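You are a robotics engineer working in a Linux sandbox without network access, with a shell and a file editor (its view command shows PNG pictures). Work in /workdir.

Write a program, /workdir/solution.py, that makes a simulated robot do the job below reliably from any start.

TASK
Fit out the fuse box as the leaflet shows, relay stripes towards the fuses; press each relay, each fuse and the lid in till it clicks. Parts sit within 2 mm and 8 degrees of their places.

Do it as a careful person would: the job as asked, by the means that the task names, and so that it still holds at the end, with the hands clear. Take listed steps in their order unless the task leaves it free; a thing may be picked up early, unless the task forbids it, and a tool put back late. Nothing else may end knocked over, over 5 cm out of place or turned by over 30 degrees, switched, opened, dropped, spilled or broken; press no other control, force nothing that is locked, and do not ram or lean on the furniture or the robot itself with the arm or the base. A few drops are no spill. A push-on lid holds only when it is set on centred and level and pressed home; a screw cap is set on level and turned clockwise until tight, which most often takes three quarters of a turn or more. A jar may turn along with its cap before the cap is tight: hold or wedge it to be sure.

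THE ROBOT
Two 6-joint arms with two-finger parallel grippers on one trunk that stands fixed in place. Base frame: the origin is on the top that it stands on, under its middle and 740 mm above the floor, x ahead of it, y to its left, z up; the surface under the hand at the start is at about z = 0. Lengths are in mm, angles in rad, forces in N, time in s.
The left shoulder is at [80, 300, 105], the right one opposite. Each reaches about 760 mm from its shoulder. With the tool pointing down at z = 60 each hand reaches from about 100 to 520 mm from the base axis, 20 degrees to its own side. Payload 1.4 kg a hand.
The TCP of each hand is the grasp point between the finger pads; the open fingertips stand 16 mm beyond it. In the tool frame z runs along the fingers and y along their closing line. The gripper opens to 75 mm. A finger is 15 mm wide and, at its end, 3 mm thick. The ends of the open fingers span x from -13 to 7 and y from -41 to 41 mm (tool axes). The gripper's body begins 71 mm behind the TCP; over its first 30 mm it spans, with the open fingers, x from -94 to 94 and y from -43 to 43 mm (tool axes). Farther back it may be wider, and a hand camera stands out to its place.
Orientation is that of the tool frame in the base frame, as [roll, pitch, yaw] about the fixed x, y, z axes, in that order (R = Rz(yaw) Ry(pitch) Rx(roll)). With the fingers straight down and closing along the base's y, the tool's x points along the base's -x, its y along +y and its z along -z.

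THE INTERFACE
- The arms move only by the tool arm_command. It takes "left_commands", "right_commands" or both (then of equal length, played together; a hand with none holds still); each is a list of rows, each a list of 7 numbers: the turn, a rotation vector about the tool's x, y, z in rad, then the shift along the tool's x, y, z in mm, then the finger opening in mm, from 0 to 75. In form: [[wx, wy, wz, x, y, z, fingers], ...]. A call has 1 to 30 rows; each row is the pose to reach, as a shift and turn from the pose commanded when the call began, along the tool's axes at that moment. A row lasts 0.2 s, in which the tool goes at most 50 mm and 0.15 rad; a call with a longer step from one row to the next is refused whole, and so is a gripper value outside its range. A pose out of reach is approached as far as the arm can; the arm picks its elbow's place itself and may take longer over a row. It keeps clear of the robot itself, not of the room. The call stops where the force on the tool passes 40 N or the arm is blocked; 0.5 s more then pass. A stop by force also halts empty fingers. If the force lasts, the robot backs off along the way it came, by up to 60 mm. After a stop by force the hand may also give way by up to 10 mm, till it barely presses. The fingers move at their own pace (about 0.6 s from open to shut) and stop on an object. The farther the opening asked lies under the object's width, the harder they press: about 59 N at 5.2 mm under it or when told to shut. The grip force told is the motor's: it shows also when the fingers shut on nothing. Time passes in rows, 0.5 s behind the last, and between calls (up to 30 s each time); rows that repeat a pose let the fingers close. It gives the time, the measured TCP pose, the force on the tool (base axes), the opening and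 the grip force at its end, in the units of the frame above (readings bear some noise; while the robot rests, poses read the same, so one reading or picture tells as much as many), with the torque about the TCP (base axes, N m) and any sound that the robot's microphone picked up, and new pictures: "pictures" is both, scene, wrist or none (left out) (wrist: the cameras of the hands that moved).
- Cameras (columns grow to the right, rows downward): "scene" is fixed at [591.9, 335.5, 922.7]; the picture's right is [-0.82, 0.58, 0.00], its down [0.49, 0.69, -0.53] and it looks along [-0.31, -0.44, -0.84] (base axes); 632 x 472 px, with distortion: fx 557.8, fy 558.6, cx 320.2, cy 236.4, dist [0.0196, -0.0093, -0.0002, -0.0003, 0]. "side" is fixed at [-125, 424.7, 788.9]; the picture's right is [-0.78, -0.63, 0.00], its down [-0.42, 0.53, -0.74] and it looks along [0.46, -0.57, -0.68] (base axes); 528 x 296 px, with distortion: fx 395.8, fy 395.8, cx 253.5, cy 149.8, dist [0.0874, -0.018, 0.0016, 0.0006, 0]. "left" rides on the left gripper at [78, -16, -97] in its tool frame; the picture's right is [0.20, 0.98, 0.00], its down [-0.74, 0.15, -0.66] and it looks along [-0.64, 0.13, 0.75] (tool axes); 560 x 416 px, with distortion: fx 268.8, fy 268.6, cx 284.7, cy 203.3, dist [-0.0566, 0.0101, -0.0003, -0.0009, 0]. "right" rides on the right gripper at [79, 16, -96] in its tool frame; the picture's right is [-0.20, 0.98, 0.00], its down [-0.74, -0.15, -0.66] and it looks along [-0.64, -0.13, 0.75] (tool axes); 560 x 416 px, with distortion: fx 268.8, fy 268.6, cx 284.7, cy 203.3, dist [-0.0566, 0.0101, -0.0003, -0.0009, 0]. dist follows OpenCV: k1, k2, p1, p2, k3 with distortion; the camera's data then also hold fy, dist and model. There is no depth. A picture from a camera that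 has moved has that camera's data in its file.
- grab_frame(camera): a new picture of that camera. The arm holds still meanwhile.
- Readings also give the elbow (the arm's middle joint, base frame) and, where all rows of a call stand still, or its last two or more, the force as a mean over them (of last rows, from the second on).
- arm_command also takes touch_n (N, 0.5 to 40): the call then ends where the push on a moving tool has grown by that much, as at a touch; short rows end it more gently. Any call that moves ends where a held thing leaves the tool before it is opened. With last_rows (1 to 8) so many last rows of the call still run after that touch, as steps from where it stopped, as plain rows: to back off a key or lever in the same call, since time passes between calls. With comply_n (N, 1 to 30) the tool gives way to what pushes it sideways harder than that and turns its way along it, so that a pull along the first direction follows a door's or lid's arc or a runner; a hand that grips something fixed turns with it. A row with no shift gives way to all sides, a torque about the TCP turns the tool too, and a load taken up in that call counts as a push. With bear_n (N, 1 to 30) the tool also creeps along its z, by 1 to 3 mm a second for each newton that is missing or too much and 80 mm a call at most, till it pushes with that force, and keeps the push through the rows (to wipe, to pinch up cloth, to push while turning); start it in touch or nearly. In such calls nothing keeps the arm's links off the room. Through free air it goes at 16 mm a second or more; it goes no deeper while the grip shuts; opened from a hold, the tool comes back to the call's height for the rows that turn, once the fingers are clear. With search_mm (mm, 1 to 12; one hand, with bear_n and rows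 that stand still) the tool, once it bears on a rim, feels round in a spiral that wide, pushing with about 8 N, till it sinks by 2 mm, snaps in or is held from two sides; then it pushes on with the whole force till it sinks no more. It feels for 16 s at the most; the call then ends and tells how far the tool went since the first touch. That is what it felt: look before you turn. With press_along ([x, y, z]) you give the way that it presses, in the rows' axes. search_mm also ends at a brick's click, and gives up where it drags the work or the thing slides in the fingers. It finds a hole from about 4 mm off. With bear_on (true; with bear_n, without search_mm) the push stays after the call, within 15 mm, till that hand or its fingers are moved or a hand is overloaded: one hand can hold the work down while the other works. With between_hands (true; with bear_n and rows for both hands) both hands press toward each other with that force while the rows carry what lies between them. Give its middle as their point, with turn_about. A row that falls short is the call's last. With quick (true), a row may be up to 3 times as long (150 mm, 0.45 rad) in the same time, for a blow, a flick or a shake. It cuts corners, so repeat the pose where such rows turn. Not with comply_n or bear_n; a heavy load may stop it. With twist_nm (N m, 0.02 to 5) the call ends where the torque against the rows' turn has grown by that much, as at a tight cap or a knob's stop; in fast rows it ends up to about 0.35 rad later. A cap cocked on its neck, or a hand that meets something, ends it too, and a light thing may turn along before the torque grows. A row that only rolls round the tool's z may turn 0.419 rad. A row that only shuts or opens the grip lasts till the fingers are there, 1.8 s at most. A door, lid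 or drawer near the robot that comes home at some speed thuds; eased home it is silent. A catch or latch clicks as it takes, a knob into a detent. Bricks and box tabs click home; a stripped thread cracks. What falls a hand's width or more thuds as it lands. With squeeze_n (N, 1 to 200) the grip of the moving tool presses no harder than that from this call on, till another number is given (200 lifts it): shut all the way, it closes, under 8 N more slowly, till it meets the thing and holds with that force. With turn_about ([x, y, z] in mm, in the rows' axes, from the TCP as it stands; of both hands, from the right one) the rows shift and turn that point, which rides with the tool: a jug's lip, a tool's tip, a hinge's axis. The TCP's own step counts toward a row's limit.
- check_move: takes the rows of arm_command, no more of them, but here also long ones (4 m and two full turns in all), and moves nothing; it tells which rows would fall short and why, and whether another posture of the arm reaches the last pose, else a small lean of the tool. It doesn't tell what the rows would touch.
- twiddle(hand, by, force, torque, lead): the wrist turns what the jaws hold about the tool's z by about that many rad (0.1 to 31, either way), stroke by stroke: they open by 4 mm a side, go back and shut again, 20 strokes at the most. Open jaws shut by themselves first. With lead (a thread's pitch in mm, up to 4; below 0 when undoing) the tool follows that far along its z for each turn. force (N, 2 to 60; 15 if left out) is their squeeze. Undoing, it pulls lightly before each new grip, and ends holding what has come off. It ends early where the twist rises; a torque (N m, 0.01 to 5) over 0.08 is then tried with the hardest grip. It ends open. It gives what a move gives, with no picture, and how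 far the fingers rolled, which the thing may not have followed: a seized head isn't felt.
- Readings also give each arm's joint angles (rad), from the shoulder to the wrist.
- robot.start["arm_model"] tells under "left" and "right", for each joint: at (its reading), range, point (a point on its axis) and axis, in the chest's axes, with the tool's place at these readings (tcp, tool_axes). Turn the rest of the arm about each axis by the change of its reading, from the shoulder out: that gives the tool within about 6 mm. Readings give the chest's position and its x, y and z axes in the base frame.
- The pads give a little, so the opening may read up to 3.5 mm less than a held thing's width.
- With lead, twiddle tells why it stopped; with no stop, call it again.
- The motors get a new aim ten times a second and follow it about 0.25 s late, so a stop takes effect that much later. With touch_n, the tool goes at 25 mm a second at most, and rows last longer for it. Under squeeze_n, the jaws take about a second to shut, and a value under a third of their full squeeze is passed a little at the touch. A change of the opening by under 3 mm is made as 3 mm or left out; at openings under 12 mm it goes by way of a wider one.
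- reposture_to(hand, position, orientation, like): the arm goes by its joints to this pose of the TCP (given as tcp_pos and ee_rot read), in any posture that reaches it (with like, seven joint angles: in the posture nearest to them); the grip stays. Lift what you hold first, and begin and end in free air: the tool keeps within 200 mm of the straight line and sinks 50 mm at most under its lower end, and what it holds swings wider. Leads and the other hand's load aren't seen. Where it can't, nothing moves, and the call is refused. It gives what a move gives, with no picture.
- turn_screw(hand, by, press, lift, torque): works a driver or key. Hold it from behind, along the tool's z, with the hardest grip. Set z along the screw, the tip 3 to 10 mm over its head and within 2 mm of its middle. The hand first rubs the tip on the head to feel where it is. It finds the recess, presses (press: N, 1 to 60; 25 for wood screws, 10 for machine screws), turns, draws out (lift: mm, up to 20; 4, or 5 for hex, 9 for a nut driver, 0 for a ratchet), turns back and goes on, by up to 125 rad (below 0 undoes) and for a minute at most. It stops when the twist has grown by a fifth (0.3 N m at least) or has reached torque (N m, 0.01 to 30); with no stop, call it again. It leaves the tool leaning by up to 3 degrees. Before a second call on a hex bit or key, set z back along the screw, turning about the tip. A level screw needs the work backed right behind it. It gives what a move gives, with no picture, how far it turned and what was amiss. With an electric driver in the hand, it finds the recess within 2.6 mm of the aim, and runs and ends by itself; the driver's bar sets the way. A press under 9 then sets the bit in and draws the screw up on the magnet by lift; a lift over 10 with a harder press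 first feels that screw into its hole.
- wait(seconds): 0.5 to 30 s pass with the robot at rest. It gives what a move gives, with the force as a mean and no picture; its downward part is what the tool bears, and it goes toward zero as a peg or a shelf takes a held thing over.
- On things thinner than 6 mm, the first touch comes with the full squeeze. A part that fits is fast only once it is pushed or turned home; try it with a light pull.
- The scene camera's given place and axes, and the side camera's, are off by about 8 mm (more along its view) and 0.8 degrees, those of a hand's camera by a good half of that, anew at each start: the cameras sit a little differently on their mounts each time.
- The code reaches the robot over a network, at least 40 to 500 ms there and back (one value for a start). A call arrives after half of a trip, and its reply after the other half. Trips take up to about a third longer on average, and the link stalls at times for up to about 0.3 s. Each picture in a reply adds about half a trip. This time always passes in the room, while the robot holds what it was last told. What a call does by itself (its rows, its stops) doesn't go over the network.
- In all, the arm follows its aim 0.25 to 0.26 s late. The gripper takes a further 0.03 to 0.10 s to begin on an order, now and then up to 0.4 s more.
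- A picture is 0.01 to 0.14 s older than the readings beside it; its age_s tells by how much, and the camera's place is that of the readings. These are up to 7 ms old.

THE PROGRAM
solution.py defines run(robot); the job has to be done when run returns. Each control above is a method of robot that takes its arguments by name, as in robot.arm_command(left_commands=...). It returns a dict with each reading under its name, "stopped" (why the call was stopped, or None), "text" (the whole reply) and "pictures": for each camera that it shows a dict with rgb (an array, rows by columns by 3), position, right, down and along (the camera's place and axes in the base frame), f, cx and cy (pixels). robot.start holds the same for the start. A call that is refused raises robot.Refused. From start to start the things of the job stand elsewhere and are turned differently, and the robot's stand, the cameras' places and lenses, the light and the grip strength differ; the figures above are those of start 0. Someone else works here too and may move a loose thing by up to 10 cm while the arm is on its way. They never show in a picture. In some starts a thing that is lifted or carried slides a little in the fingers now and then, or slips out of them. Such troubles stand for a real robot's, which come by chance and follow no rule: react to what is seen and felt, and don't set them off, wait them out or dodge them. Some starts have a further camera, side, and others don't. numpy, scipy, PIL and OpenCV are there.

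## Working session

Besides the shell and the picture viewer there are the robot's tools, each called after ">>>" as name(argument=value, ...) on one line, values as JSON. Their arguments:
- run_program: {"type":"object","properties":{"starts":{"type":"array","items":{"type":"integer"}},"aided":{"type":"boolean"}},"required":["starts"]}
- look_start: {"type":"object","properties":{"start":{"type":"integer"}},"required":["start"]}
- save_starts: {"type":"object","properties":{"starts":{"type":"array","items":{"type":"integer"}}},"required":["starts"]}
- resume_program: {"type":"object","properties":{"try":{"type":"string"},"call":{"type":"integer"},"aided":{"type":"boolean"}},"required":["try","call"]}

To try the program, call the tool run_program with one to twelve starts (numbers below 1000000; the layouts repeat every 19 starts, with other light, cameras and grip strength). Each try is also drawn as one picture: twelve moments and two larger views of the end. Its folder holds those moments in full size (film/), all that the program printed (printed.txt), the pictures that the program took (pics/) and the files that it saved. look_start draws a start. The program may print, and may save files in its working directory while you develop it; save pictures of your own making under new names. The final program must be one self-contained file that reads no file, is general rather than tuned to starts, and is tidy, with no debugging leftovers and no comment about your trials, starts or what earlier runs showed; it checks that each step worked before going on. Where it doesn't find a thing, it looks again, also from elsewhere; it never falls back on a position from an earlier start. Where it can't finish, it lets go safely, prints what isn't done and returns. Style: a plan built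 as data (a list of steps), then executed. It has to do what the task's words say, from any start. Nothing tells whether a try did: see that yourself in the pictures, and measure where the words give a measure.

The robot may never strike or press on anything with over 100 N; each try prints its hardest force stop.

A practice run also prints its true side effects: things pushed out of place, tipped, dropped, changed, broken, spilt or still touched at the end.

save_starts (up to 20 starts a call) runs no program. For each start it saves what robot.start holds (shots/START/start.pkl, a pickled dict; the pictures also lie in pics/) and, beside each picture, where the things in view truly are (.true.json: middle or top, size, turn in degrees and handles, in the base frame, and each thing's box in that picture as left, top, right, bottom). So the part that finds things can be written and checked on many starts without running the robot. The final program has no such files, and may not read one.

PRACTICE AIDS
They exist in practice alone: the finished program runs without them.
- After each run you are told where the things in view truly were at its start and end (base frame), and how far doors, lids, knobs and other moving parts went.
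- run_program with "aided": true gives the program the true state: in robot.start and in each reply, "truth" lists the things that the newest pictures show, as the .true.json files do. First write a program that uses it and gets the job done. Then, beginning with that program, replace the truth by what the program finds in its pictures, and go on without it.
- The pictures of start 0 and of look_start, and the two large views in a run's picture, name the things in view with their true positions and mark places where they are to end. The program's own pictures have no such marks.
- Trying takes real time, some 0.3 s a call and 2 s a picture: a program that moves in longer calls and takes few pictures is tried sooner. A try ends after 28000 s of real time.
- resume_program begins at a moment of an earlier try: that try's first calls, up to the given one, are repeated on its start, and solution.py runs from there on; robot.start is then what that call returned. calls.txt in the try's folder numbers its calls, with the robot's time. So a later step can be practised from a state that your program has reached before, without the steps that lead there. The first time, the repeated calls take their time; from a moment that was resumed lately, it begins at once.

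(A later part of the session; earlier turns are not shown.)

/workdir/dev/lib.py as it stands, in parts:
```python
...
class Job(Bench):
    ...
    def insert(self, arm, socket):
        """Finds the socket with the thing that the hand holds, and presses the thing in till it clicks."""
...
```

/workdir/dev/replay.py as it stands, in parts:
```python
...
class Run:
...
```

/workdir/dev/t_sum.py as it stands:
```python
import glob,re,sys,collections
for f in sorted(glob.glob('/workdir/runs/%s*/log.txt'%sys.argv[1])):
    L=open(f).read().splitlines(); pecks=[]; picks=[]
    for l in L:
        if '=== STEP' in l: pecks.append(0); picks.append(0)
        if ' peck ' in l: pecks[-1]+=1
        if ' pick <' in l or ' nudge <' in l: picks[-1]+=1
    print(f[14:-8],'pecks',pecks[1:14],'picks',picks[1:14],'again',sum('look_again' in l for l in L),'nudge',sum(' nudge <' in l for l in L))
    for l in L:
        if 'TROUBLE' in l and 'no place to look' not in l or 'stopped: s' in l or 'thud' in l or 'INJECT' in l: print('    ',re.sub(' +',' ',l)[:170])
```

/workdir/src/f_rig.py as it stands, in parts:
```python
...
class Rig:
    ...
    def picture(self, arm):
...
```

>>> run_program(starts=[112,120,122,123,124,125,126,127,128,129,130,131], aided=true)

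```text
start 112: the program ran to its end; ended at 1899 s after 978 calls; force stops 0; side effects: none; picture: runs/040_start112/film.png
truly, at the start (base frame, mm): fuse box middle [347.0, -121.0, 25.0], turned -163.0 degrees; red fuse middle [262.0, 76.0, 4.0], turned 97.0 degrees; yellow fuse middle [444.0, 46.0, 4.0], turned 100.0 degrees; green fuse middle [118.0, 28.0, 4.0], turned 48.0 degrees; blue fuse middle [554.0, 182.0, 4.0], turned 135.0 degrees; yellow fuse middle [426.0, 353.0, 4.0], turned 15.0 degrees; orange fuse middle [324.0, 213.0, 24.0], turned 90.0 degrees; green fuse middle [324.0, 168.0, 24.0], turned 90.0 degrees; red fuse middle [307.0, 20.0, 4.0], turned -94.0 degrees; grey relay middle [387.0, 222.0, 28.0], turned 90.0 degrees; white relay middle [387.0, 158.0, 28.0], turned 90.0 degrees; grey relay middle [532.0, 264.0, 14.0], turned 134.0 degrees; teal relay middle [217.0, 124.0, 14.0], turned 94.0 degrees; clear lid middle [339.0, -408.0, 40.0], turned -95.0 degrees; lid board middle [345.0, -362.0, 5.0], turned -95.0 degrees; fuse and relay board middle [355.0, 190.0, 10.0], turned -90.0 degrees
truly, at the end (base frame, mm): fuse box middle [347.0, -121.0, 25.0], turned -163.0 degrees; red fuse middle [235.0, -126.0, 55.0], turned -163.0 degrees; yellow fuse middle [324.0, -100.0, 55.0], turned 17.0 degrees; green fuse middle [384.0, -82.0, 55.0], turned -163.0 degrees; blue fuse middle [354.0, -91.0, 55.0], turned -163.0 degrees; yellow fuse middle [414.0, -73.0, 55.0], turned 17.0 degrees; orange fuse middle [295.0, -109.0, 54.0], turned 17.0 degrees; green fuse middle [265.0, -117.0, 54.0], turned 17.0 degrees; red fuse middle [443.0, -64.0, 55.0], turned 17.0 degrees; grey relay middle [326.0, -159.0, 58.0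], turned 16.0 degrees; white relay middle [385.0, -141.0, 58.0], turned 17.0 degrees; grey relay middle [445.0, -123.0, 58.0], turned 17.0 degrees; teal relay middle [266.0, -176.0, 58.0], turned 17.0 degrees; clear lid middle [339.0, -408.0, 40.0], turned -95.0 degrees; fuse box leaflet middle [638.0, -88.0, 133.0], turned -90.0 degrees; lid board middle [345.0, -362.0, 5.0], turned -95.0 degrees
fuse 5, yellow: the yellow fuse is no longer where it was
lid: the lid is not to be seen
lid: the fingers shut to 0 mm on the lid
lid: no free way
lid: no free way
lid: no free way
GAVE UP at 13 lid call 970
letting go: no free way
letting go: no free way
letting go: no free way
letting go: no free way
letting go: no free way

start 120: the program ran to its end; ended at 1983 s after 929 calls; force stops 0; side effects: none; picture: runs/040_start120/film.png
truly, at the start (base frame, mm): fuse box middle [225.0, -87.0, 25.0], turned 10.0 degrees; red fuse middle [458.0, 347.0, 4.0], turned -33.0 degrees; yellow fuse middle [275.0, 325.0, 4.0], turned -158.0 degrees; green fuse middle [422.0, -38.0, 4.0], turned -141.0 degrees; blue fuse middle [200.0, 31.0, 4.0], turned -83.0 degrees; yellow fuse middle [490.0, 231.0, 4.0], turned 124.0 degrees; orange fuse middle [274.0, 212.0, 24.0], turned 90.0 degrees; green fuse middle [274.0, 167.0, 24.0], turned 90.0 degrees; red fuse middle [34.0, 132.0, 4.0], turned -135.0 degrees; grey relay middle [337.0, 222.0, 28.0], turned 90.0 degrees; white relay middle [337.0, 158.0, 28.0], turned 90.0 degrees; grey relay middle [190.0, 302.0, 14.0], turned 173.0 degrees; teal relay middle [312.0, 52.0, 14.0], turned 30.0 degrees; clear lid middle [291.0, -381.0, 40.0], turned -55.0 degrees; lid board middle [303.0, -327.0, 5.0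], turned -68.0 degrees; fuse and relay board middle [304.0, 190.0, 10.0], turned -90.0 degrees
truly, at the end (base frame, mm): fuse box middle [225.0, -87.0, 25.0], turned 10.0 degrees; red fuse middle [123.0, -133.0, 55.0], turned 10.0 degrees; yellow fuse middle [245.0, -111.0, 55.0], turned -170.0 degrees; green fuse middle [184.0, -122.0, 55.0], turned 10.0 degrees; blue fuse middle [214.0, -116.0, 55.0], turned 10.0 degrees; yellow fuse middle [153.0, -127.0, 55.0], turned -170.0 degrees; orange fuse middle [276.0, -106.0, 55.0], turned 10.0 degrees; green fuse middle [306.0, -100.0, 55.0], turned 10.0 degrees; red fuse middle [337.0, -95.0, 55.0], turned 10.0 degrees; grey relay middle [128.0, -74.0, 58.0], turned -170.0 degrees; white relay middle [189.0, -63.0, 58.0], turned -170.0 degrees; grey relay middle [250.0, -52.0, 58.0], turned -169.0 degrees; teal relay middle [311.0, -41.0, 58.0], turned -170.0 degrees; clear lid middle [225.0, -87.0, 71.0], turned 10.0 degrees; lid board middle [303.0, -327.0, 5.0], turned -68.0 degrees; red plug middle [207.0, 522.0, 8.0], turned 0.0 degrees
reached 15 call 929 t 1983 cpu 144

start 122: the program ran to its end; ended at 1862 s after 875 calls; force stops 0; side effects: none; picture: runs/040_start122/film.png
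truly, at the start (base frame, mm): fuse box middle [271.0, -108.0, 25.0], turned 173.0 degrees; red fuse middle [155.0, 54.0, 4.0], turned 174.0 degrees; yellow fuse middle [282.0, 8.0, 4.0], turned 23.0 degrees; green fuse middle [334.0, 286.0, 4.0], turned -53.0 degrees; blue fuse middle [474.0, -61.0, 4.0], turned 28.0 degrees; yellow fuse middle [173.0, 249.0, 4.0], turned 171.0 degrees; orange fuse middle [324.0, 162.0, 24.0], turned 90.0 degrees; green fuse middle [324.0, 117.0, 24.0], turned 90.0 degrees; red fuse middle [451.0, 303.0, 4.0], turned -55.0 degrees; grey relay middle [387.0, 172.0, 28.0], turned 90.0 degrees; white relay middle [387.0, 108.0, 28.0], turned 90.0 degrees; grey relay middle [480.0, 4.0, 14.0], turned 88.0 degrees; teal relay middle [508.0, 177.0, 14.0], turned 107.0 degrees; clear lid middle [324.0, -393.0, 40.0], turned 170.0 degrees; lid board middle [317.0, -387.0, 5.0], turned -87.0 degrees; fuse and relay board middle [354.0, 140.0, 10.0], turned -90.0 degrees
truly, at the end (base frame, mm): fuse box middle [271.0, -108.0, 25.0], turned 173.0 degrees; red fuse middle [166.0, -69.0, 54.0], turned -7.0 degrees; yellow fuse middle [351.0, -90.0, 55.0], turned -7.0 degrees; green fuse middle [320.0, -87.0, 55.0], turned 173.0 degrees; blue fuse middle [289.0, -83.0, 55.0], turned 173.0 degrees; yellow fuse middle [259.0, -80.0, 55.0], turned -7.0 degrees; orange fuse middle [228.0, -76.0, 54.0], turned 173.0 degrees; green fuse middle [197.0, -72.0, 55.0], turned 173.0 degrees; red fuse middle [382.0, -94.0, 54.0], turned -7.0 degrees; grey relay middle [360.0, -149.0, 58.0], turned -7.0 degrees; white relay middle [298.0, -141.0, 58.0], turned -7.0 degrees; grey relay middle [237.0, -134.0, 58.0], turned -7.0 degrees; teal relay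 middle [175.0, -127.0, 58.0], turned -7.0 degrees; clear lid middle [271.0, -108.0, 71.0], turned 173.0 degrees; red plug middle [257.0, 472.0, 8.0], turned 0.0 degrees; lid board middle [317.0, -387.0, 5.0], turned -87.0 degrees
reached 15 call 875 t 1862 cpu 130

start 123: the program ran to its end; ended at 1821 s after 932 calls; force stops 0; side effects: none; picture: runs/040_start123/film.png
truly, at the start (base frame, mm): fuse box middle [316.0, -101.0, 25.0], turned -178.0 degrees; red fuse middle [142.0, 222.0, 4.0], turned 68.0 degrees; yellow fuse middle [331.0, 27.0, 4.0], turned -6.0 degrees; green fuse middle [571.0, 125.0, 4.0], turned -61.0 degrees; blue fuse middle [408.0, 18.0, 4.0], turned 6.0 degrees; yellow fuse middle [112.0, -34.0, 4.0], turned -128.0 degrees; orange fuse middle [324.0, 162.0, 24.0], turned 90.0 degrees; green fuse middle [324.0, 117.0, 24.0], turned 90.0 degrees; red fuse middle [524.0, 285.0, 4.0], turned -119.0 degrees; grey relay middle [387.0, 172.0, 28.0], turned 90.0 degrees; white relay middle [387.0, 108.0, 28.0], turned 90.0 degrees; grey relay middle [171.0, 68.0, 14.0], turned 44.0 degrees; teal relay middle [292.0, 23.0, 14.0], turned -87.0 degrees; clear lid middle [320.0, -457.0, 40.0], turned -51.0 degrees; fuse and relay board middle [354.0, 140.0, 10.0], turned -90.0 degrees; lid board middle [320.0, -453.0, 5.0], turned -92.0 degrees
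truly, at the end (base frame, mm): fuse box middle [316.0, -101.0, 25.0], turned -178.0 degrees; red fuse middle [207.0, -78.0, 55.0], turned 2.0 degrees; yellow fuse middle [299.0, -75.0, 54.0], turned -178.0 degrees; green fuse middle [238.0, -77.0, 55.0], turned -178.0 degrees; blue fuse middle [330.0, -74.0, 55.0], turned 2.0 degrees; yellow fuse middle [392.0, -71.0, 55.0], turned 2.0 degrees; orange fuse middle [268.0, -76.0, 55.0], turned -178.0 degrees; green fuse middle [361.0, -72.0, 55.0], turned -178.0 degrees; red fuse middle [423.0, -70.0, 55.0], turned -178.0 degrees; grey relay middle [286.0, -132.0, 58.0], turned 2.0 degrees; white relay middle [348.0, -130.0, 58.0], turned 2.0 degrees; grey relay middle [410.0, -127.0, 58.0], turned 2.0 degrees; teal relay middle [224.0, -135.0, 58.0], turned 3.0 degrees; clear lid middle [316.0, -101.0, 71.0], turned 2.0 degrees; lid board middle [320.0, -453.0, 5.0], turned -92.0 degrees; red plug middle [257.0, 472.0, 8.0], turned 0.0 degrees
fuse 4, blue: the blue fuse is no longer where it was
reached 15 call 932 t 1821 cpu 139

start 124: the program ran to its end; ended at 1706 s after 806 calls; force stops 0; side effects: none; picture: runs/040_start124/film.png
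truly, at the start (base frame, mm): fuse box middle [310.0, -140.0, 25.0], turned -90.0 degrees; red fuse middle [510.0, 111.0, 4.0], turned -101.0 degrees; yellow fuse middle [65.0, 141.0, 4.0], turned -64.0 degrees; green fuse middle [457.0, -70.0, 4.0], turned 12.0 degrees; blue fuse middle [352.0, 274.0, 4.0], turned 158.0 degrees; yellow fuse middle [83.0, -5.0, 4.0], turned 64.0 degrees; orange fuse middle [324.0, 162.0, 24.0], turned 90.0 degrees; green fuse middle [324.0, 117.0, 24.0], turned 90.0 degrees; red fuse middle [200.0, 11.0, 4.0], turned -3.0 degrees; grey relay middle [387.0, 172.0, 28.0], turned 90.0 degrees; white relay middle [387.0, 108.0, 28.0], turned 90.0 degrees; grey relay middle [504.0, 237.0, 14.0], turned 65.0 degrees; teal relay middle [452.0, 254.0, 14.0], turned -44.0 degrees; clear lid middle [319.0, -465.0, 40.0], turned -52.0 degrees; lid board middle [330.0, -427.0, 5.0], turned -80.0 degrees; fuse and relay board middle [354.0, 140.0, 10.0], turned -90.0 degrees
truly, at the end (base frame, mm): fuse box middle [310.0, -140.0, 25.0], turned -90.0 degrees; red fuse middle [283.0, -249.0, 55.0], turned 90.0 degrees; yellow fuse middle [283.0, -63.0, 55.0], turned 90.0 degrees; green fuse middle [283.0, -218.0, 55.0], turned 90.0 degrees; blue fuse middle [283.0, -125.0, 55.0], turned -90.0 degrees; yellow fuse middle [283.0, -156.0, 55.0], turned 90.0 degrees; orange fuse middle [283.0, -187.0, 55.0], turned 90.0 degrees; green fuse middle [283.0, -94.0, 55.0], turned 90.0 degrees; red fuse middle [283.0, -32.0, 55.0], turned -90.0 degrees; grey relay middle [340.0, -171.0, 58.0], turned 90.0 degrees; white relay middle [340.0, -109.0, 58.0], turned 90.0 degrees; grey relay middle [340.0, -47.0, 58.0], turned 90.0 degrees; teal relay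 middle [340.0, -233.0, 58.0], turned 90.0 degrees; clear lid middle [310.0, -140.0, 71.0], turned 90.0 degrees; lid board middle [330.0, -427.0, 5.0], turned -80.0 degrees; red plug middle [257.0, 472.0, 8.0], turned 0.0 degrees
reached 15 call 806 t 1706 cpu 127

start 125: the program ran to its end; ended at 1806 s after 826 calls; force stops 0; side effects: none; picture: runs/040_start125/film.png
truly, at the start (base frame, mm): fuse box middle [308.0, -114.0, 25.0], turned -27.0 degrees; red fuse middle [611.0, 184.0, 4.0], turned 97.0 degrees; yellow fuse middle [202.0, 65.0, 4.0], turned 82.0 degrees; green fuse middle [466.0, 317.0, 4.0], turned 92.0 degrees; blue fuse middle [92.0, 142.0, 4.0], turned -8.0 degrees; yellow fuse middle [566.0, 238.0, 4.0], turned -168.0 degrees; orange fuse middle [324.0, 162.0, 24.0], turned 90.0 degrees; green fuse middle [324.0, 117.0, 24.0], turned 90.0 degrees; red fuse middle [415.0, 293.0, 4.0], turned -111.0 degrees; grey relay middle [387.0, 172.0, 28.0], turned 90.0 degrees; white relay middle [387.0, 108.0, 28.0], turned 90.0 degrees; grey relay middle [496.0, 159.0, 14.0], turned -80.0 degrees; teal relay middle [530.0, 104.0, 14.0], turned -51.0 degrees; clear lid middle [321.0, -425.0, 40.0], turned 135.0 degrees; lid board middle [354.0, -424.0, 5.0], turned -80.0 degrees; fuse and relay board middle [354.0, 140.0, 10.0], turned -90.0 degrees
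truly, at the end (base frame, mm): fuse box middle [308.0, -114.0, 25.0], turned -27.0 degrees; red fuse middle [392.0, -188.0, 55.0], turned 153.0 degrees; yellow fuse middle [309.0, -145.0, 55.0], turned -27.0 degrees; green fuse middle [254.0, -117.0, 55.0], turned 153.0 degrees; blue fuse middle [282.0, -131.0, 55.0], turned 153.0 degrees; yellow fuse middle [227.0, -103.0, 55.0], turned 153.0 degrees; orange fuse middle [337.0, -159.0, 55.0], turned -27.0 degrees; green fuse middle [364.0, -174.0, 55.0], turned -27.0 degrees; red fuse middle [199.0, -88.0, 55.0], turned 153.0 degrees; grey relay middle [239.0, -45.0, 58.0], turned 153.0 degrees; white relay middle [294.0, -73.0, 58.0], turned 153.0 degrees; grey relay middle [349.0, -102.0, 58.0], turned 152.0 degrees; teal relay middle [404.0, -130.0, 58.0], turned 152.0 degrees; clear lid middle [308.0, -114.0, 71.0], turned 153.0 degrees; lid board middle [354.0, -424.0, 5.0], turned -80.0 degrees; red plug middle [257.0, 472.0, 8.0], turned 0.0 degrees
reached 15 call 826 t 1806 cpu 112

start 126: the program ran to its end; ended at 1765 s after 848 calls; force stops 1, the hardest at 40 N; side effects: none; picture: runs/040_start126/film.png
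truly, at the start (base frame, mm): fuse box middle [288.0, -168.0, 25.0], turned -163.0 degrees; red fuse middle [457.0, 280.0, 4.0], turned -51.0 degrees; yellow fuse middle [255.0, -15.0, 4.0], turned -142.0 degrees; green fuse middle [387.0, 284.0, 4.0], turned -154.0 degrees; blue fuse middle [390.0, 10.0, 4.0], turned -112.0 degrees; yellow fuse middle [323.0, 1.0, 4.0], turned 24.0 degrees; orange fuse middle [324.0, 162.0, 24.0], turned 90.0 degrees; green fuse middle [324.0, 117.0, 24.0], turned 90.0 degrees; red fuse middle [146.0, -9.0, 4.0], turned 135.0 degrees; grey relay middle [387.0, 172.0, 28.0], turned 90.0 degrees; white relay middle [387.0, 108.0, 28.0], turned 90.0 degrees; grey relay middle [514.0, 107.0, 14.0], turned 55.0 degrees; teal relay middle [259.0, 301.0, 14.0], turned -170.0 degrees; clear lid middle [319.0, -451.0, 40.0], turned 50.0 degrees; lid board middle [360.0, -424.0, 5.0], turned -94.0 degrees; fuse and relay board middle [354.0, 140.0, 10.0], turned -90.0 degrees
truly, at the end (base frame, mm): fuse box middle [288.0, -168.0, 25.0], turned -163.0 degrees; red fuse middle [384.0, -111.0, 55.0], turned 17.0 degrees; yellow fuse middle [355.0, -120.0, 54.0], turned 17.0 degrees; green fuse middle [325.0, -129.0, 55.0], turned -163.0 degrees; blue fuse middle [295.0, -138.0, 55.0], turned 17.0 degrees; yellow fuse middle [265.0, -147.0, 55.0], turned 17.0 degrees; orange fuse middle [236.0, -156.0, 55.0], turned 17.0 degrees; green fuse middle [206.0, -165.0, 55.0], turned 17.0 degrees; red fuse middle [176.0, -173.0, 55.0], turned 17.0 degrees; grey relay middle [386.0, -170.0, 58.0], turned 17.0 degrees; white relay middle [326.0, -188.0, 58.0], turned 17.0 degrees; grey relay middle [267.0, -206.0, 58.0], turned 17.0 degrees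; teal relay middle [208.0, -223.0, 58.0], turned 17.0 degrees; clear lid middle [288.0, -168.0, 71.0], turned 17.0 degrees; lid board middle [360.0, -424.0, 5.0], turned -94.0 degrees; red plug middle [257.0, 472.0, 8.0], turned 0.0 degrees
reached 15 call 848 t 1765 cpu 127

start 127: the program ran to its end; ended at 2061 s after 950 calls; force stops 0; side effects: none; picture: runs/040_start127/film.png
truly, at the start (base frame, mm): fuse box middle [341.0, -75.0, 25.0], turned -90.0 degrees; red fuse middle [128.0, 5.0, 4.0], turned -54.0 degrees; yellow fuse middle [233.0, -159.0, 4.0], turned 40.0 degrees; green fuse middle [222.0, -85.0, 4.0], turned -40.0 degrees; blue fuse middle [190.0, 105.0, 4.0], turned 126.0 degrees; yellow fuse middle [146.0, 286.0, 4.0], turned -162.0 degrees; orange fuse middle [324.0, 212.0, 24.0], turned 90.0 degrees; green fuse middle [324.0, 167.0, 24.0], turned 90.0 degrees; red fuse middle [412.0, 384.0, 4.0], turned -64.0 degrees; grey relay middle [387.0, 222.0, 28.0], turned 90.0 degrees; white relay middle [387.0, 158.0, 28.0], turned 90.0 degrees; grey relay middle [500.0, 188.0, 14.0], turned -172.0 degrees; teal relay middle [288.0, 331.0, 14.0], turned 154.0 degrees; clear lid middle [351.0, -390.0, 40.0], turned 13.0 degrees; fuse and relay board middle [354.0, 190.0, 10.0], turned -90.0 degrees; lid board middle [346.0, -413.0, 5.0], turned -74.0 degrees
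truly, at the end (base frame, mm): fuse box middle [341.0, -75.0, 25.0], turned -90.0 degrees; red fuse middle [315.0, -184.0, 55.0], turned 90.0 degrees; yellow fuse middle [313.0, 2.0, 55.0], turned 90.0 degrees; green fuse middle [313.0, -29.0, 55.0], turned -90.0 degrees; blue fuse middle [314.0, -60.0, 55.0], turned 90.0 degrees; yellow fuse middle [314.0, -91.0, 55.0], turned 90.0 degrees; orange fuse middle [314.0, -122.0, 55.0], turned 90.0 degrees; green fuse middle [315.0, -153.0, 55.0], turned 90.0 degrees; red fuse middle [313.0, 33.0, 55.0], turned -90.0 degrees; grey relay middle [371.0, -106.0, 58.0], turned 90.0 degrees; white relay middle [371.0, -44.0, 58.0], turned 89.0 degrees; grey relay middle [370.0, 18.0, 58.0], turned 90.0 degrees; teal relay middle [372.0, -168.0, 58.0], turned 90.0 degrees; clear lid middle [341.0, -75.0, 71.0], turned 91.0 degrees; lid board middle [346.0, -413.0, 5.0], turned -74.0 degrees; black plug middle [327.0, 567.0, 8.0], turned 0.0 degrees
reached 15 call 950 t 2060 cpu 158

start 128: the program ran to its end; ended at 1523 s after 763 calls; force stops 1, the hardest at 40 N; side effects: none; picture: runs/040_start128/film.png
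truly, at the start (base frame, mm): fuse box middle [336.0, -155.0, 25.0], turned 14.0 degrees; red fuse middle [272.0, -13.0, 4.0], turned -162.0 degrees; yellow fuse middle [434.0, 282.0, 4.0], turned -75.0 degrees; green fuse middle [500.0, 158.0, 4.0], turned 89.0 degrees; blue fuse middle [158.0, 223.0, 4.0], turned -116.0 degrees; yellow fuse middle [587.0, 231.0, 4.0], turned -125.0 degrees; orange fuse middle [314.0, 160.0, 24.0], turned 89.0 degrees; green fuse middle [314.0, 115.0, 24.0], turned 89.0 degrees; red fuse middle [315.0, 288.0, 4.0], turned -171.0 degrees; grey relay middle [377.0, 169.0, 28.0], turned 89.0 degrees; white relay middle [377.0, 105.0, 28.0], turned 89.0 degrees; grey relay middle [547.0, 126.0, 14.0], turned -60.0 degrees; teal relay middle [448.0, -8.0, 14.0], turned -159.0 degrees; clear lid middle [382.0, -424.0, 40.0], turned 70.0 degrees; lid board middle [312.0, -390.0, 5.0], turned -98.0 degrees; fuse and relay board middle [344.0, 138.0, 10.0], turned -91.0 degrees
truly, at the end (base frame, mm): fuse box middle [336.0, -155.0, 25.0], turned 14.0 degrees; red fuse middle [237.0, -207.0, 55.0], turned 14.0 degrees; yellow fuse middle [267.0, -200.0, 55.0], turned 14.0 degrees; green fuse middle [297.0, -192.0, 54.0], turned -166.0 degrees; blue fuse middle [327.0, -185.0, 55.0], turned 14.0 degrees; yellow fuse middle [357.0, -178.0, 55.0], turned -166.0 degrees; orange fuse middle [388.0, -171.0, 55.0], turned 14.0 degrees; green fuse middle [418.0, -163.0, 54.0], turned 14.0 degrees; red fuse middle [448.0, -156.0, 54.0], turned -166.0 degrees; grey relay middle [239.0, -148.0, 58.0], turned -167.0 degrees; white relay middle [299.0, -133.0, 58.0], turned -166.0 degrees; grey relay middle [359.0, -119.0, 58.0], turned -167.0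 degrees; teal relay middle [419.0, -104.0, 58.0], turned -167.0 degrees; clear lid middle [336.0, -155.0, 71.0], turned 14.0 degrees; red plug middle [257.0, 472.0, 8.0], turned 0.0 degrees; lid board middle [312.0, -390.0, 5.0], turned -98.0 degrees
reached 15 call 763 t 1523 cpu 116

start 129: the program ran to its end; ended at 1834 s after 820 calls; force stops 0; side effects: none; picture: runs/040_start129/film.png
truly, at the start (base frame, mm): fuse box middle [281.0, -98.0, 25.0], turned -6.0 degrees; red fuse middle [550.0, 258.0, 4.0], turned 85.0 degrees; yellow fuse middle [98.0, 65.0, 4.0], turned -78.0 degrees; green fuse middle [126.0, 215.0, 4.0], turned 121.0 degrees; blue fuse middle [277.0, 357.0, 4.0], turned 147.0 degrees; yellow fuse middle [288.0, 17.0, 4.0], turned 125.0 degrees; orange fuse middle [324.0, 162.0, 24.0], turned 90.0 degrees; green fuse middle [324.0, 117.0, 24.0], turned 90.0 degrees; red fuse middle [276.0, 302.0, 4.0], turned 12.0 degrees; grey relay middle [387.0, 172.0, 28.0], turned 90.0 degrees; white relay middle [387.0, 108.0, 28.0], turned 90.0 degrees; grey relay middle [498.0, 83.0, 14.0], turned 101.0 degrees; teal relay middle [417.0, 266.0, 14.0], turned -18.0 degrees; clear lid middle [334.0, -430.0, 40.0], turned 65.0 degrees; fuse and relay board middle [354.0, 140.0, 10.0], turned -90.0 degrees; lid board middle [377.0, -462.0, 5.0], turned -91.0 degrees
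truly, at the end (base frame, mm): fuse box middle [281.0, -98.0, 25.0], turned -6.0 degrees; red fuse middle [386.0, -136.0, 55.0], turned 174.0 degrees; yellow fuse middle [294.0, -127.0, 55.0], turned -6.0 degrees; green fuse middle [355.0, -133.0, 55.0], turned -6.0 degrees; blue fuse middle [263.0, -123.0, 55.0], turned 174.0 degrees; yellow fuse middle [201.0, -117.0, 55.0], turned 174.0 degrees; orange fuse middle [325.0, -130.0, 55.0], turned -6.0 degrees; green fuse middle [232.0, -120.0, 55.0], turned 174.0 degrees; red fuse middle [170.0, -114.0, 55.0], turned -6.0 degrees; grey relay middle [192.0, -59.0, 58.0], turned 174.0 degrees; white relay middle [253.0, -65.0, 58.0], turned 174.0 degrees; grey relay middle [315.0, -71.0, 58.0], turned 174.0 degrees; teal relay middle [377.0, -78.0, 58.0], turned 174.0 degrees; clear lid middle [281.0, -98.0, 71.0], turned -6.0 degrees; red plug middle [257.0, 472.0, 8.0], turned 0.0 degrees; red plug middle [292.0, 507.0, 8.0], turned 0.0 degrees
reached 15 call 820 t 1834 cpu 121

start 130: the program ran to its end; ended at 1342 s after 602 calls; force stops 0; side effects: none; picture: runs/040_start130/film.png
truly, at the start (base frame, mm): fuse box middle [260.0, -40.0, 25.0], turned -90.0 degrees; red fuse middle [77.0, 61.0, 4.0], turned -56.0 degrees; yellow fuse middle [351.0, 395.0, 4.0], turned 61.0 degrees; green fuse middle [408.0, 17.0, 4.0], turned -21.0 degrees; blue fuse middle [138.0, 50.0, 4.0], turned -106.0 degrees; yellow fuse middle [460.0, 279.0, 4.0], turned 50.0 degrees; orange fuse middle [274.0, 262.0, 24.0], turned 90.0 degrees; green fuse middle [274.0, 217.0, 24.0], turned 90.0 degrees; red fuse middle [402.0, -97.0, 4.0], turned -31.0 degrees; grey relay middle [337.0, 272.0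, 28.0], turned 90.0 degrees; white relay middle [337.0, 208.0, 28.0], turned 90.0 degrees; grey relay middle [467.0, 229.0, 14.0], turned -12.0 degrees; teal relay middle [454.0, 331.0, 14.0], turned -16.0 degrees; clear lid middle [271.0, -337.0, 40.0], turned -5.0 degrees; fuse and relay board middle [304.0, 240.0, 10.0], turned -90.0 degrees; lid board middle [271.0, -337.0, 5.0], turned -95.0 degrees
truly, at the end (base frame, mm): fuse box middle [260.0, -40.0, 25.0], turned -90.0 degrees; red fuse middle [77.0, 61.0, 4.0], turned -56.0 degrees; yellow fuse middle [233.0, 37.0, 55.0], turned -90.0 degrees; green fuse middle [408.0, 17.0, 4.0], turned -21.0 degrees; blue fuse middle [233.0, -24.0, 54.0], turned 90.0 degrees; yellow fuse middle [465.0, 278.0, 4.0], turned 49.0 degrees; orange fuse middle [274.0, 263.0, 24.0], turned 90.0 degrees; green fuse middle [233.0, 6.0, 55.0], turned 90.0 degrees; red fuse middle [233.0, 68.0, 54.0], turned 90.0 degrees; grey relay middle [290.0, 53.0, 58.0], turned 90.0 degrees; white relay middle [290.0, -9.0, 58.0], turned 90.0 degrees; grey relay middle [290.0, -71.0, 58.0], turned 90.0 degrees; teal relay middle [290.0, -133.0, 58.0], turned 90.0 degrees; clear lid middle [271.0, -337.0, 40.0], turned -5.0 degrees; lid board middle [271.0, -337.0, 5.0], turned -95.0 degrees; red plug middle [207.0, 572.0, 8.0], turned 0.0 degrees
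fuse 5, yellow: the fingers met something above the yellow fuse
fuse 5, yellow: the fingers met something above the yellow fuse
fuse 5, yellow: the fingers met something above the yellow fuse
fuse 5, yellow: the fingers met something above the yellow fuse
fuse 5, yellow: the fingers met something above the yellow fuse
GAVE UP at 9 fuse 5, yellow call 598

start 131: the program ran to its end; ended at 1961 s after 833 calls; force stops 0; side effects: none; picture: runs/040_start131/film.png
truly, at the start (base frame, mm): fuse box middle [347.0, -121.0, 25.0], turned -163.0 degrees; red fuse middle [262.0, 76.0, 4.0], turned 97.0 degrees; yellow fuse middle [444.0, 46.0, 4.0], turned 100.0 degrees; green fuse middle [118.0, 28.0, 4.0], turned 48.0 degrees; blue fuse middle [554.0, 182.0, 4.0], turned 135.0 degrees; yellow fuse middle [426.0, 353.0, 4.0], turned 15.0 degrees; orange fuse middle [324.0, 213.0, 24.0], turned 90.0 degrees; green fuse middle [324.0, 168.0, 24.0], turned 90.0 degrees; red fuse middle [307.0, 20.0, 4.0], turned -94.0 degrees; grey relay middle [387.0, 222.0, 28.0], turned 90.0 degrees; white relay middle [387.0, 158.0, 28.0], turned 90.0 degrees; grey relay middle [532.0, 264.0, 14.0], turned 134.0 degrees; teal relay middle [217.0, 124.0, 14.0], turned 94.0 degrees; clear lid middle [339.0, -408.0, 40.0], turned -95.0 degrees; lid board middle [345.0, -362.0, 5.0], turned -95.0 degrees; fuse and relay board middle [355.0, 190.0, 10.0], turned -90.0 degrees
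truly, at the end (base frame, mm): fuse box middle [347.0, -121.0, 25.0], turned -163.0 degrees; red fuse middle [235.0, -126.0, 55.0], turned 17.0 degrees; yellow fuse middle [324.0, -100.0, 55.0], turned -163.0 degrees; green fuse middle [384.0, -82.0, 55.0], turned -163.0 degrees; blue fuse middle [354.0, -91.0, 55.0], turned -163.0 degrees; yellow fuse middle [414.0, -73.0, 55.0], turned -163.0 degrees; orange fuse middle [295.0, -109.0, 55.0], turned 17.0 degrees; green fuse middle [265.0, -118.0, 55.0], turned 17.0 degrees; red fuse middle [443.0, -64.0, 55.0], turned -163.0 degrees; grey relay middle [326.0, -159.0, 58.0], turned 17.0 degrees; white relay middle [385.0, -141.0, 58.0], turned 17.0 degrees; grey relay middle [445.0, -123.0, 58.0], turned 17.0 degrees; teal relay middle [266.0, -176.0, 58.0], turned 17.0 degrees; clear lid middle [347.0, -121.0, 71.0], turned 17.0 degrees; lid board middle [345.0, -362.0, 5.0], turned -95.0 degrees; red plug middle [187.0, 517.0, 8.0], turned 0.0 degrees
reached 15 call 833 t 1961 cpu 114
```

```bash
cd /workdir; python3 dev/t_sum.py 040 | cut -c1-200; awk '/STEP 13/,0' runs/040_start112/log.txt | grep -v "face\|   at \[" | cut -c1-200 | head -70
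```

```text
040_start112 pecks [2, 2, 2, 2, 4, 8, 5, 4, 7, 6, 2, 4, 0] picks [1, 2, 2, 2, 1, 1, 1, 1, 2, 2, 2, 1, 1] again 2 nudge 0
      567 1132.7 TROUBLE the yellow fuse is no longer where it was
      884 1733.6 TROUBLE the lid is not to be seen
      962 1878.8 TROUBLE the fingers shut to 0 mm on the lid
      966 1883.3 TROUBLE no free way
      968 1885.7 TROUBLE no free way
      970 1888.0 TROUBLE no free way
      971 1889.8 TROUBLE no free way
      974 1893.7 TROUBLE no free way
      977 1897.7 TROUBLE no free way
      978 1899.4 TROUBLE no free way
      978 1899.4 TROUBLE no free way
040_start120 pecks [2, 2, 2, 2, 4, 15, 2, 2, 2, 3, 2, 2, 1] picks [2, 2, 2, 1, 1, 1, 2, 2, 1, 2, 2, 2, 1] again 0 nudge 0
040_start122 pecks [2, 2, 2, 3, 2, 4, 6, 4, 3, 10, 2, 3, 1] picks [2, 2, 1, 1, 1, 1, 1, 2, 2, 2, 2, 1, 1] again 0 nudge 0
040_start123 pecks [3, 2, 2, 2, 2, 2, 2, 2, 2, 10, 4, 4, 1] picks [1, 2, 2, 1, 1, 2, 2, 3, 2, 2, 4, 2, 1] again 0 nudge 3
      489 998.0 TROUBLE the blue fuse is no longer where it was
040_start124 pecks [2, 5, 2, 2, 2, 3, 2, 2, 2, 2, 2, 2, 1] picks [1, 2, 2, 2, 1, 1, 2, 1, 2, 2, 2, 1, 1] again 0 nudge 2
040_start125 pecks [2, 2, 2, 2, 4, 3, 4, 9, 2, 2, 2, 6, 1] picks [2, 2, 2, 2, 1, 1, 1, 1, 1, 2, 2, 2, 1] again 0 nudge 0
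040_start126 pecks [2, 2, 3, 2, 2, 2, 6, 2, 4, 8, 3, 3, 1] picks [2, 2, 2, 2, 1, 1, 1, 1, 1, 2, 2, 2, 1] again 0 nudge 0
      204 471.8 !! arm_command stopped: stopped in row 4 (right hand): the force on the tool passed its limit at 40 N (the readings are from after the stop); the commanded pos
040_start127 pecks [2, 4, 2, 2, 4, 2, 2, 4, 2, 2, 2, 2, 1] picks [1, 2, 2, 1, 1, 2, 1, 1, 5, 2, 2, 1, 1] again 1 nudge 3
040_start128 pecks [3, 2, 2, 2, 2, 2, 2, 2, 6, 2, 2, 2, 1] picks [2, 2, 2, 1, 1, 1, 1, 1, 1, 2, 2, 1, 1] again 0 nudge 0
      210 454.8 !! arm_command stopped: stopped in row 4 (right hand): the force on the tool passed its limit at 40 N (the readings are from after the stop); the commanded pos
040_start129 pecks [2, 2, 2, 3, 2, 3, 3, 2, 2, 2, 7, 4, 1] picks [2, 2, 2, 1, 1, 1, 2, 1, 1, 2, 2, 1, 1] again 0 nudge 0
040_start130 pecks [2, 2, 2, 2, 2, 2, 5, 2, 0] picks [2, 2, 2, 1, 2, 1, 2, 1, 5] again 0 nudge 0
      566 1253.4 TROUBLE the fingers met something above the yellow fuse
      574 1272.0 TROUBLE the fingers met something above the yellow fuse
      582 1293.0 TROUBLE the fingers met something above the yellow fuse
      590 1314.4 TROUBLE the fingers met something above the yellow fuse
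      598 1335.5 TROUBLE the fingers met something above the yellow fuse
040_start131 pecks [2, 2, 2, 2, 5, 5, 3, 9, 2, 7, 4, 2, 1] picks [1, 2, 2, 2, 1, 1, 1, 1, 1, 2, 2, 1, 1] again 0 nudge 0
 831 1649.7  === STEP 13 lid
 831 1649.7  close
 831 1649.7    park left
 832 1650.9    find_box right
 834 1654.1      view_box right pic 8
 834 1654.1        -> True
 834 1654.1      -> pic
 834 1654.1    inspect_lid
 834 1654.1      look_again
 834 1654.1        look_around left ()
 834 1654.1          park right
 851 1681.5            TROUBLE no place to look from
 853 1686.4            TROUBLE no place to look from
 858 1693.3            TROUBLE no place to look from
 858 1693.3        look_around right list9
 858 1693.3          park left
 865 1704.4            TROUBLE no place to look from
 868 1710.3            TROUBLE no place to look from
 876 1721.2            TROUBLE no place to look from
 876 1721.2            TROUBLE no place to look from
 880 1728.5            TROUBLE no place to look from
 882 1730.1        find_box right
 884 1733.6          view_box right pic 8
 884 1733.6            -> True
 884 1733.6          -> pic
 884 1733.6        take_stock list19
 884 1733.6      TROUBLE the lid is not to be seen
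 884 1733.6  recover
 884 1733.6  close
 884 1733.6    park left
 884 1733.6    find_box right
 886 1738.5      view_box right pic 8
 886 1738.5        -> True
 886 1738.5      -> pic
 886 1738.5    inspect_lid
 886 1738.5      look_again
 886 1738.5        look_around left ()
 886 1738.5          park right
 900 1759.8            TROUBLE no place to look from
 903 1765.6            TROUBLE no place to look from
 916 1788.5        look_around right list11
 916 1788.5          park left
 933 1819.7            TROUBLE no place to look from
 945 1844.8            TROUBLE no place to look from
 947 1847.6        find_box right
 949 1850.1          view_box right pic 8
 949 1850.1            -> True
 949 1850.1          -> pic
 949 1850.1        take_stock list23
 951 1856.0    sound <black [559.1 -96.4  64. ] z[ 0. -0.  1.] fit1.00> <grip right w14 o36 ready1 s9.0>
 956 1868.2    pick <black [559.1 -96.4  65. ] z[ 0. -0.  1.] fit1.00> <grip right w14 o36 ready1 s9.0>
 956 1868.2      park left
 958 1869.2      follow moved [-0.  0. -0.  0.  0.  0.] <black [559.1 -96.4  65. ] z[ 0. -0.  1.] fit1.00> true clear lid [ 339. -408.   40.]
 960 1876.8      shut right <black [559.1 -96.4  65. ] z[ 0. -0.  1.] fit1.00> [  0.   -0.  175.1 559.1 -96.4  58. ] 14.00
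 962 1878.8        TROUBLE the fingers shut to 0 mm on the lid
 962 1878.8  recover
 966 1883.3  close
 966 1883.3    park left
 966 1883.3      TROUBLE no free way
 966 1883.3  recover
 968 1885.7  close
 968 1885.7    park left
 968 1885.7      TROUBLE no free way
 968 1885.7  recover
 970 1888.0  close
 970 1888.0    park left
 970 1888.0      TROUBLE no free way
 970 1888.0  withdraw
 970 1888.0    recover
 971 1889.8    park left
```

```bash
cd /workdir; awk '/STEP 9/,0' runs/040_start130/log.txt | cut -c1-220 | head -80
```

```text
 557 1231.1  === STEP 9 fuse 5, yellow
 557 1231.1  fit yellow 5
 557 1231.1    fetch yellow
 557 1231.1      pick_out yellow
 557 1231.1        inspect <yellow [455.5 270.9   4.3] z[-0.6 -0.8  0. ] fit0.81>
 557 1231.1          park right
 559 1235.4          face left [455.5 270.9   4.3] (170 200 240) 20 ()
 561 1239.7          -> <yellow [456.3 270.8   4.3] z[-0.6 -0.8  0. ] fit1.00>
 561 1239.7        -> <yellow [456.3 270.8   4.3] z[-0.6 -0.8  0. ] fit1.00>
 561 1239.7      park right
 562 1242.0      pick <yellow [456.3 270.8   4.3] z[-0.6 -0.8  0. ] fit1.00> <grip left w29 o43 ready1 s6.7>
 562 1242.0        park right
 564 1244.9        follow moved [ 0.   0.   0.  -0.   0.6  0.2] <yellow [455.7 271.1   4.3] z[-0.6 -0.8  0. ] fit1.00> true yellow fuse [460. 279.   4.]
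 566 1253.4        TROUBLE the fingers met something above the yellow fuse
 566 1253.4  recover
 568 1256.6  fit yellow 5
 568 1256.6    fetch yellow
 568 1256.6      pick_out yellow
 568 1256.6        inspect <yellow [455.7 271.1   4.3] z[-0.6 -0.8  0. ] fit1.00>
 568 1256.6          park right
 568 1256.6          face left [455.7 271.1   4.3] (170 200 240) 20 ()
 570 1259.2          -> <yellow [455.6 272.1   4.3] z[-0.7 -0.8 -0. ] fit0.94>
 570 1259.2        -> <yellow [455.6 272.1   4.3] z[-0.7 -0.8 -0. ] fit0.94>
 570 1259.2      park right
 570 1259.2      pick <yellow [455.6 272.1   4.3] z[-0.7 -0.8 -0. ] fit0.94> <grip left w29 o43 ready1 s6.7>
 570 1259.2        park right
 572 1263.5        follow moved [ 0.7  0.  -0.  -0.  -1.8  0.8] <yellow [456.5 270.3   4.3] z[-0.6 -0.8  0. ] fit0.94> true yellow fuse [461. 279.   4.]
 574 1272.0        TROUBLE the fingers met something above the yellow fuse
 574 1272.0  recover
 576 1275.1  fit yellow 5
 576 1275.1    fetch yellow
 576 1275.1      pick_out yellow
 576 1275.1        inspect <yellow [456.5 270.3   4.3] z[-0.6 -0.8  0. ] fit0.94>
 576 1275.1          park right
 576 1275.1          face left [456.5 270.3   4.3] (170 200 240) 20 ()
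 578 1278.6          -> <yellow [457.  272.4   4.3] z[-0.7 -0.8 -0. ] fit0.97>
 578 1278.6        -> <yellow [457.  272.4   4.3] z[-0.7 -0.8 -0. ] fit0.97>
 578 1278.6      park right
 578 1278.6      pick <yellow [457.  272.4   4.3] z[-0.7 -0.8 -0. ] fit0.97> <grip left w29 o43 ready1 s6.7>
 578 1278.6        park right
 580 1284.5        follow moved [ 0.3  0.   0.  -0.  -1.3  1.3] <yellow [457.2 270.5   4.3] z[-0.6 -0.8  0. ] fit0.97> true yellow fuse [462. 278.   4.]
 582 1293.0        TROUBLE the fingers met something above the yellow fuse
 582 1293.0  recover
 584 1296.1  fit yellow 5
 584 1296.1    fetch yellow
 584 1296.1      pick_out yellow
 584 1296.1        inspect <yellow [457.2 270.5   4.3] z[-0.6 -0.8  0. ] fit0.97>
 584 1296.1          park right
 584 1296.1          face left [457.2 270.5   4.3] (170 200 240) 20 ()
 586 1299.4          -> <yellow [458.2 271.1   4.3] z[-0.6 -0.8  0. ] fit0.88>
 586 1299.4        -> <yellow [458.2 271.1   4.3] z[-0.6 -0.8  0. ] fit0.88>
 586 1299.4      park right
 586 1299.4      pick <yellow [458.2 271.1   4.3] z[-0.6 -0.8  0. ] fit0.88> <grip left w29 o43 ready1 s6.7>
 586 1299.4        park right
 588 1305.9        follow moved [-0.1  0.  -0.  -0.  -0.9  0.2] <yellow [458.7 270.4   4.3] z[-0.6 -0.8  0. ] fit0.88> true yellow fuse [463. 278.   4.]
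 590 1314.4        TROUBLE the fingers met something above the yellow fuse
 590 1314.4  recover
 592 1317.5  fit yellow 5
 592 1317.5    fetch yellow
 592 1317.5      pick_out yellow
 592 1317.5        inspect <yellow [458.7 270.4   4.3] z[-0.6 -0.8  0. ] fit0.88>
 592 1317.5          park right
 592 1317.5          face left [458.7 270.4   4.3] (170 200 240) 20 ()
 594 1321.0          -> <yellow [459.8 272.2   4.3] z[-0.7 -0.8 -0. ] fit0.97>
 594 1321.0        -> <yellow [459.8 272.2   4.3] z[-0.7 -0.8 -0. ] fit0.97>
 594 1321.0      park right
 594 1321.0      pick <yellow [459.8 272.2   4.3] z[-0.7 -0.8 -0. ] fit0.97> <grip left w29 o43 ready1 s6.7>
 594 1321.0        park right
 596 1326.9        follow moved [ 0.1  0.   0.  -0.  -1.3  1.4] <yellow [459.8 270.3   4.3] z[-0.7 -0.8  0. ] fit0.97> true yellow fuse [464. 278.   4.]
 598 1335.5        TROUBLE the fingers met something above the yellow fuse
 598 1335.5  withdraw
 598 1335.5    recover
 600 1338.6    park left
 602 1342.0    park right
```

```bash
cd /workdir; cat > /tmp/a.py <<'EOF'
import sys; sys.path.insert(0,'/workdir/dev')
from replay import *
np.set_printoptions(precision=1,suppress=True,linewidth=200)
r=Run('040_start130')
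for c in range(562,576):
    n,name,kw,res=r.tape[c]
    print(c,name,{k:v for k,v in kw.items() if 'commands' not in k},len(kw.get('left_commands',[])),res.get('stopped'),*[np.array(res[k]) for k in ('left_tcp_pos','left_wrist_force','left_opening') if k in res])
ims=[]
for c in (561,564,572,596):
    job,p=r.picture(c); ims.append(p.rgb)
cv2.imwrite('v/a.png',np.vstack([np.hstack(ims[:2]),np.hstack(ims[2:])])[...,::-1])
EOF
python3 /tmp/a.py; cat src/f_rig.py | sed -n 1,175p
```

```text
562 arm_command {} 1 None [431.4 312.4 122.3] [-1.1  0.3  0.4] 42.0
563 arm_command {} 10 None [454.2 285.6  58.2] [-0.6 -0.1  0.4] 42.0
564 grab_frame {'camera': 'left'} 0 None
565 arm_command {} 14 None [453.3 286.7  34. ] [-0.2 -0.7 -0.7] 42.0
566 arm_command {} 17 None [454.8 285.8  23. ] [-0.7  0.1  6.4] 42.0
567 arm_command {} 5 None [452.9 284.1  52. ] [-6.   0.8 -1.9] 42.0
568 arm_command {} 2 None [452.6 283.8  70.3] [-2.4  1.2 -1.6] 42.0
569 arm_command {} 7 None [455.7 295.3  58.9] [-1.7  0.5  0.1] 42.0
570 grab_frame {'camera': 'left'} 0 None
571 arm_command {} 7 None [455.5 287.7  54.9] [-4.2  1.3 -0.9] 42.0
572 grab_frame {'camera': 'left'} 0 None
573 arm_command {} 14 None [454.4 286.8  34.4] [ 1.4 -0.4 -0.1] 42.0
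574 arm_command {} 17 None [455.1 285.8  23.1] [-1.1 -0.2  5.6] 42.0
575 arm_command {} 5 None [454.9 284.1  53.9] [-3.8  0.6 -1. ] 42.0


# ------------------------------------------------------------------ moving

def paced(way, side, stride):
    """Rows along a way of joint angles: eased at both ends, `stride` mm at the most."""
    frames = forward(side, way)
    moves = np.linalg.norm(np.diff(frames[:, :3, 3], axis=0), axis=1) / stride
    turns = Rotation.from_matrix(np.swapaxes(frames[:-1, :3, :3], 1, 2) @ frames[1:, :3, :3]).magnitude() / 0.135
    covered = np.r_[0, np.cumsum(np.maximum(moves, turns) + 1e-9)]
    count = math.ceil(covered[-1] + (1 if covered[-1] > 1.5 else 0))
    speeds = np.ones(count)
    speeds[[0, -1]] = 0.5
    marks = np.cumsum(speeds) / speeds.sum() * covered[-1]
    return np.stack([np.interp(marks, covered, joint) for joint in way.T], -1)


class Rig:
    """Both arms, their way to the robot and the blocks that they keep clear of."""

    def __init__(self, robot):
        self.robot = robot
        self.left, self.right = self.arms = [Arm("left"), Arm("right")]
        self.routes = 0
        self.clicked = False  # whether the last that was heard of a push fit was that it took
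        self.note(robot.start)

    def note(self, reply):
        for sound in re.findall("snap|pop", str(reply.get("heard"))):
            self.clicked = sound == "snap"
        for arm in self.arms:
            arm.read(reply)

    def other(self, arm):
        return self.right if arm is self.left else self.left

    def blocks(self, without=()):
        raise NotImplementedError

    def room_at(self, arm, without=(), alone=False, fingers=True, shy=15):
        """A function that tells, for joint angles, how many mm the arm and its load stay clear.

        The robot keeps a distance from its own body, which is allowed for with `shy` mm.
        """
        blocks = self.blocks(without)
        others, other_radii = arm_balls(self.other(arm), self.other(arm).q)
        coarse = (other_radii > 5) | (np.arange(len(others)) % 5 == 0)
        others, other_radii = others[coarse], np.maximum(other_radii[coarse], 7)

        def room(q):
            points, radii = arm_balls(arm, q, fingers)
            least = np.minimum(body_room(points, radii) - shy, barred_room(arm, q))
            points, radii = points[..., 3:, :], radii[3:]
            least = np.min([least, distance(points, radii, blocks), (points[..., 2] - radii).min(-1)], 0)
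            return least if alone else np.minimum(least, apart(points, radii, others, other_radii) - 5)

        return room

    def send(self, arm, path, trembling=0, then=()):
        """Plays rows of joint angles; gives the reason why they were stopped, if they were.

        A tremor that dies away is laid on the last so many rows; the rows `then` follow these.
        """
        swings = np.r_[np.zeros(len(path) - trembling), np.linspace(1, 0, trembling), np.zeros(len(then))]
        path = np.vstack([path, *then])
        shaken = path + np.outer(swings * (-1) ** np.arange(len(path)), TREMOR)
        for k in range(0, len(path), 30):
            piece = shaken[k:k + 30]
            try:
                reply = self.robot.arm_command(**{arm.name + "_commands": arm.rows(piece)})
            except self.robot.Refused as refusal:
                arm.aim = None
                raise Trouble(f"a move was refused: {refusal}") from refusal
            stop = reply["stopped"] or next((why for key, why in reply.items() if "out of reach" in key), None)
            known = not stop and arm.aim is not None
            if known:
                arm.passed(path[k:k + 30])
            arm.aim = forward(arm.side, piece[-1]) if known else None
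            self.note(reply)
            if stop:
                return stop
        return None

    def permitted(self, arm, path):
        """Whether the robot would take these joint angles; it is asked where they come near its body."""
        if body_room(*arm_balls(arm, path)).min() > 60:
            return True
        path = path[np.linspace(0, len(path) - 1, min(len(path), 30)).round().astype(int)]
        try:
            reply = self.robot.check_move(**{arm.name + "_commands": arm.rows(path)})
        except self.robot.Refused:
            return True
        short = re.search(r"\(row (\d+):", reply["text"])
        if short:
            arm.barred.append(path[int(short[1]) - 1])
        return not short

    def anchor(self, arm):
        """Commands the pose that the arm is in, so that the command is known again; in free air only."""
        aim = forward(arm.side, np.clip(arm.q, JOINT_LOW + 0.02, JOINT_HIGH - 0.02))
        try:
            self.note(self.robot.reposture_to(
                hand=arm.name, position=aim[:3, 3].tolist(), like=np.insert(arm.q, 2, 0).tolist(),
                orientation=Rotation.from_matrix(aim[:3, :3]).as_euler("xyz").tolist()))
            arm.aim = aim
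        except self.robot.Refused:
            arm.aim = None

    def aimed(self, arm):
        """The joint angles from which the next move starts."""
        return arm.q if arm.aim is None else inverse(arm.side, arm.aim)

    def way_to(self, arm, goal, margin=14, then=None):
        """Rows of a free way to a frame, from which the arm can go straight on to the frame `then`."""
        if arm.slack(goal) < 0:
            raise Trouble("out of reach")
        if arm.aim is None:
            self.anchor(arm)
        last = arm.joints(blend(goal, goal if then is None else then, 4))
        for _ in range(5):
            if barred_room(arm, last).min() < 0:
                break
            self.routes += 1
            corners = route(self.aimed(arm), arm.joints(goal), self.room_at(arm), margin, self.routes)
            legs = [paced(np.linspace(a, b, 60), arm.side, 42) for a, b in zip(corners, corners[1:])]
            path = np.vstack([row for leg in legs for row in (leg, leg[-1:])])
            if self.permitted(arm, np.vstack([path, last])):
                return path
        raise Trouble("too near the robot's body")

    def travel(self, arm, goal, margin=14, then=None):
        stop = self.send(arm, self.way_to(arm, goal, margin, then))
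        if stop:
            raise Trouble(f"stopped on the way: {stop}")

    def straight(self, arm, goal, stride):
        """Rows of the straight way to a frame."""
        start = self.aimed(arm)
        way = np.vstack([start, arm.joints(blend(arm.links(start)[-1], goal, 24))])
        if not np.isfinite(way).all():
            raise Trouble("out of reach")
        return paced(way, arm.side, stride)

    def line(self, arm, goal, stride=20):
        """Goes straight to a frame; gives the reason why it was stopped, if it was."""
        return self.send(arm, self.straight(arm, goal, stride))

    def ease(self, arm, goal, stride=20):
        """As line, but comes to rest closer to the frame than friction would let it."""
        way = self.straight(arm, goal, stride)
        return self.send(arm, np.vstack([way, np.tile(way[-1], (12, 1))]), 12)

    def grip(self, arm, opening):
        if opening != arm.jaws:
            arm.jaws = opening
            self.send(arm, np.array([self.aimed(arm)]))

    def rise(self, arm, height):
        """Goes up, at first straight, also where the command lies deeper than the tool."""
        bottom = arm.tool[2, 3]
        for _ in range(4):
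            lack = bottom + height - arm.tool[2, 3]
            start = arm.links(self.aimed(arm))[-1]
            steps = [step for step in np.arange(lack + 3, 5, -6) if arm.slack(shift(z=step) @ start) > 0.03]
            goal = shift(z=steps[0]) @ start if steps else arm.over(start, lack + 3)
            if lack < 6 or arm.slack(goal) < 0:
                break
            if self.line(arm, goal, 14) and arm.load is not None and arm.tool[2, 3] < bottom + 20:
                raise Trouble(f"the {arm.load} can't be lifted")
        if arm.aim is None:
            self.anchor(arm)

    def picture(self, arm):
        picture = Picture(self.robot.grab_frame(camera=arm.name)["pictures"][arm.name], arm.tool @ arm.mount)
        corners = arm_corners(arm, True) + arm_corners(self.other(arm), False)
```

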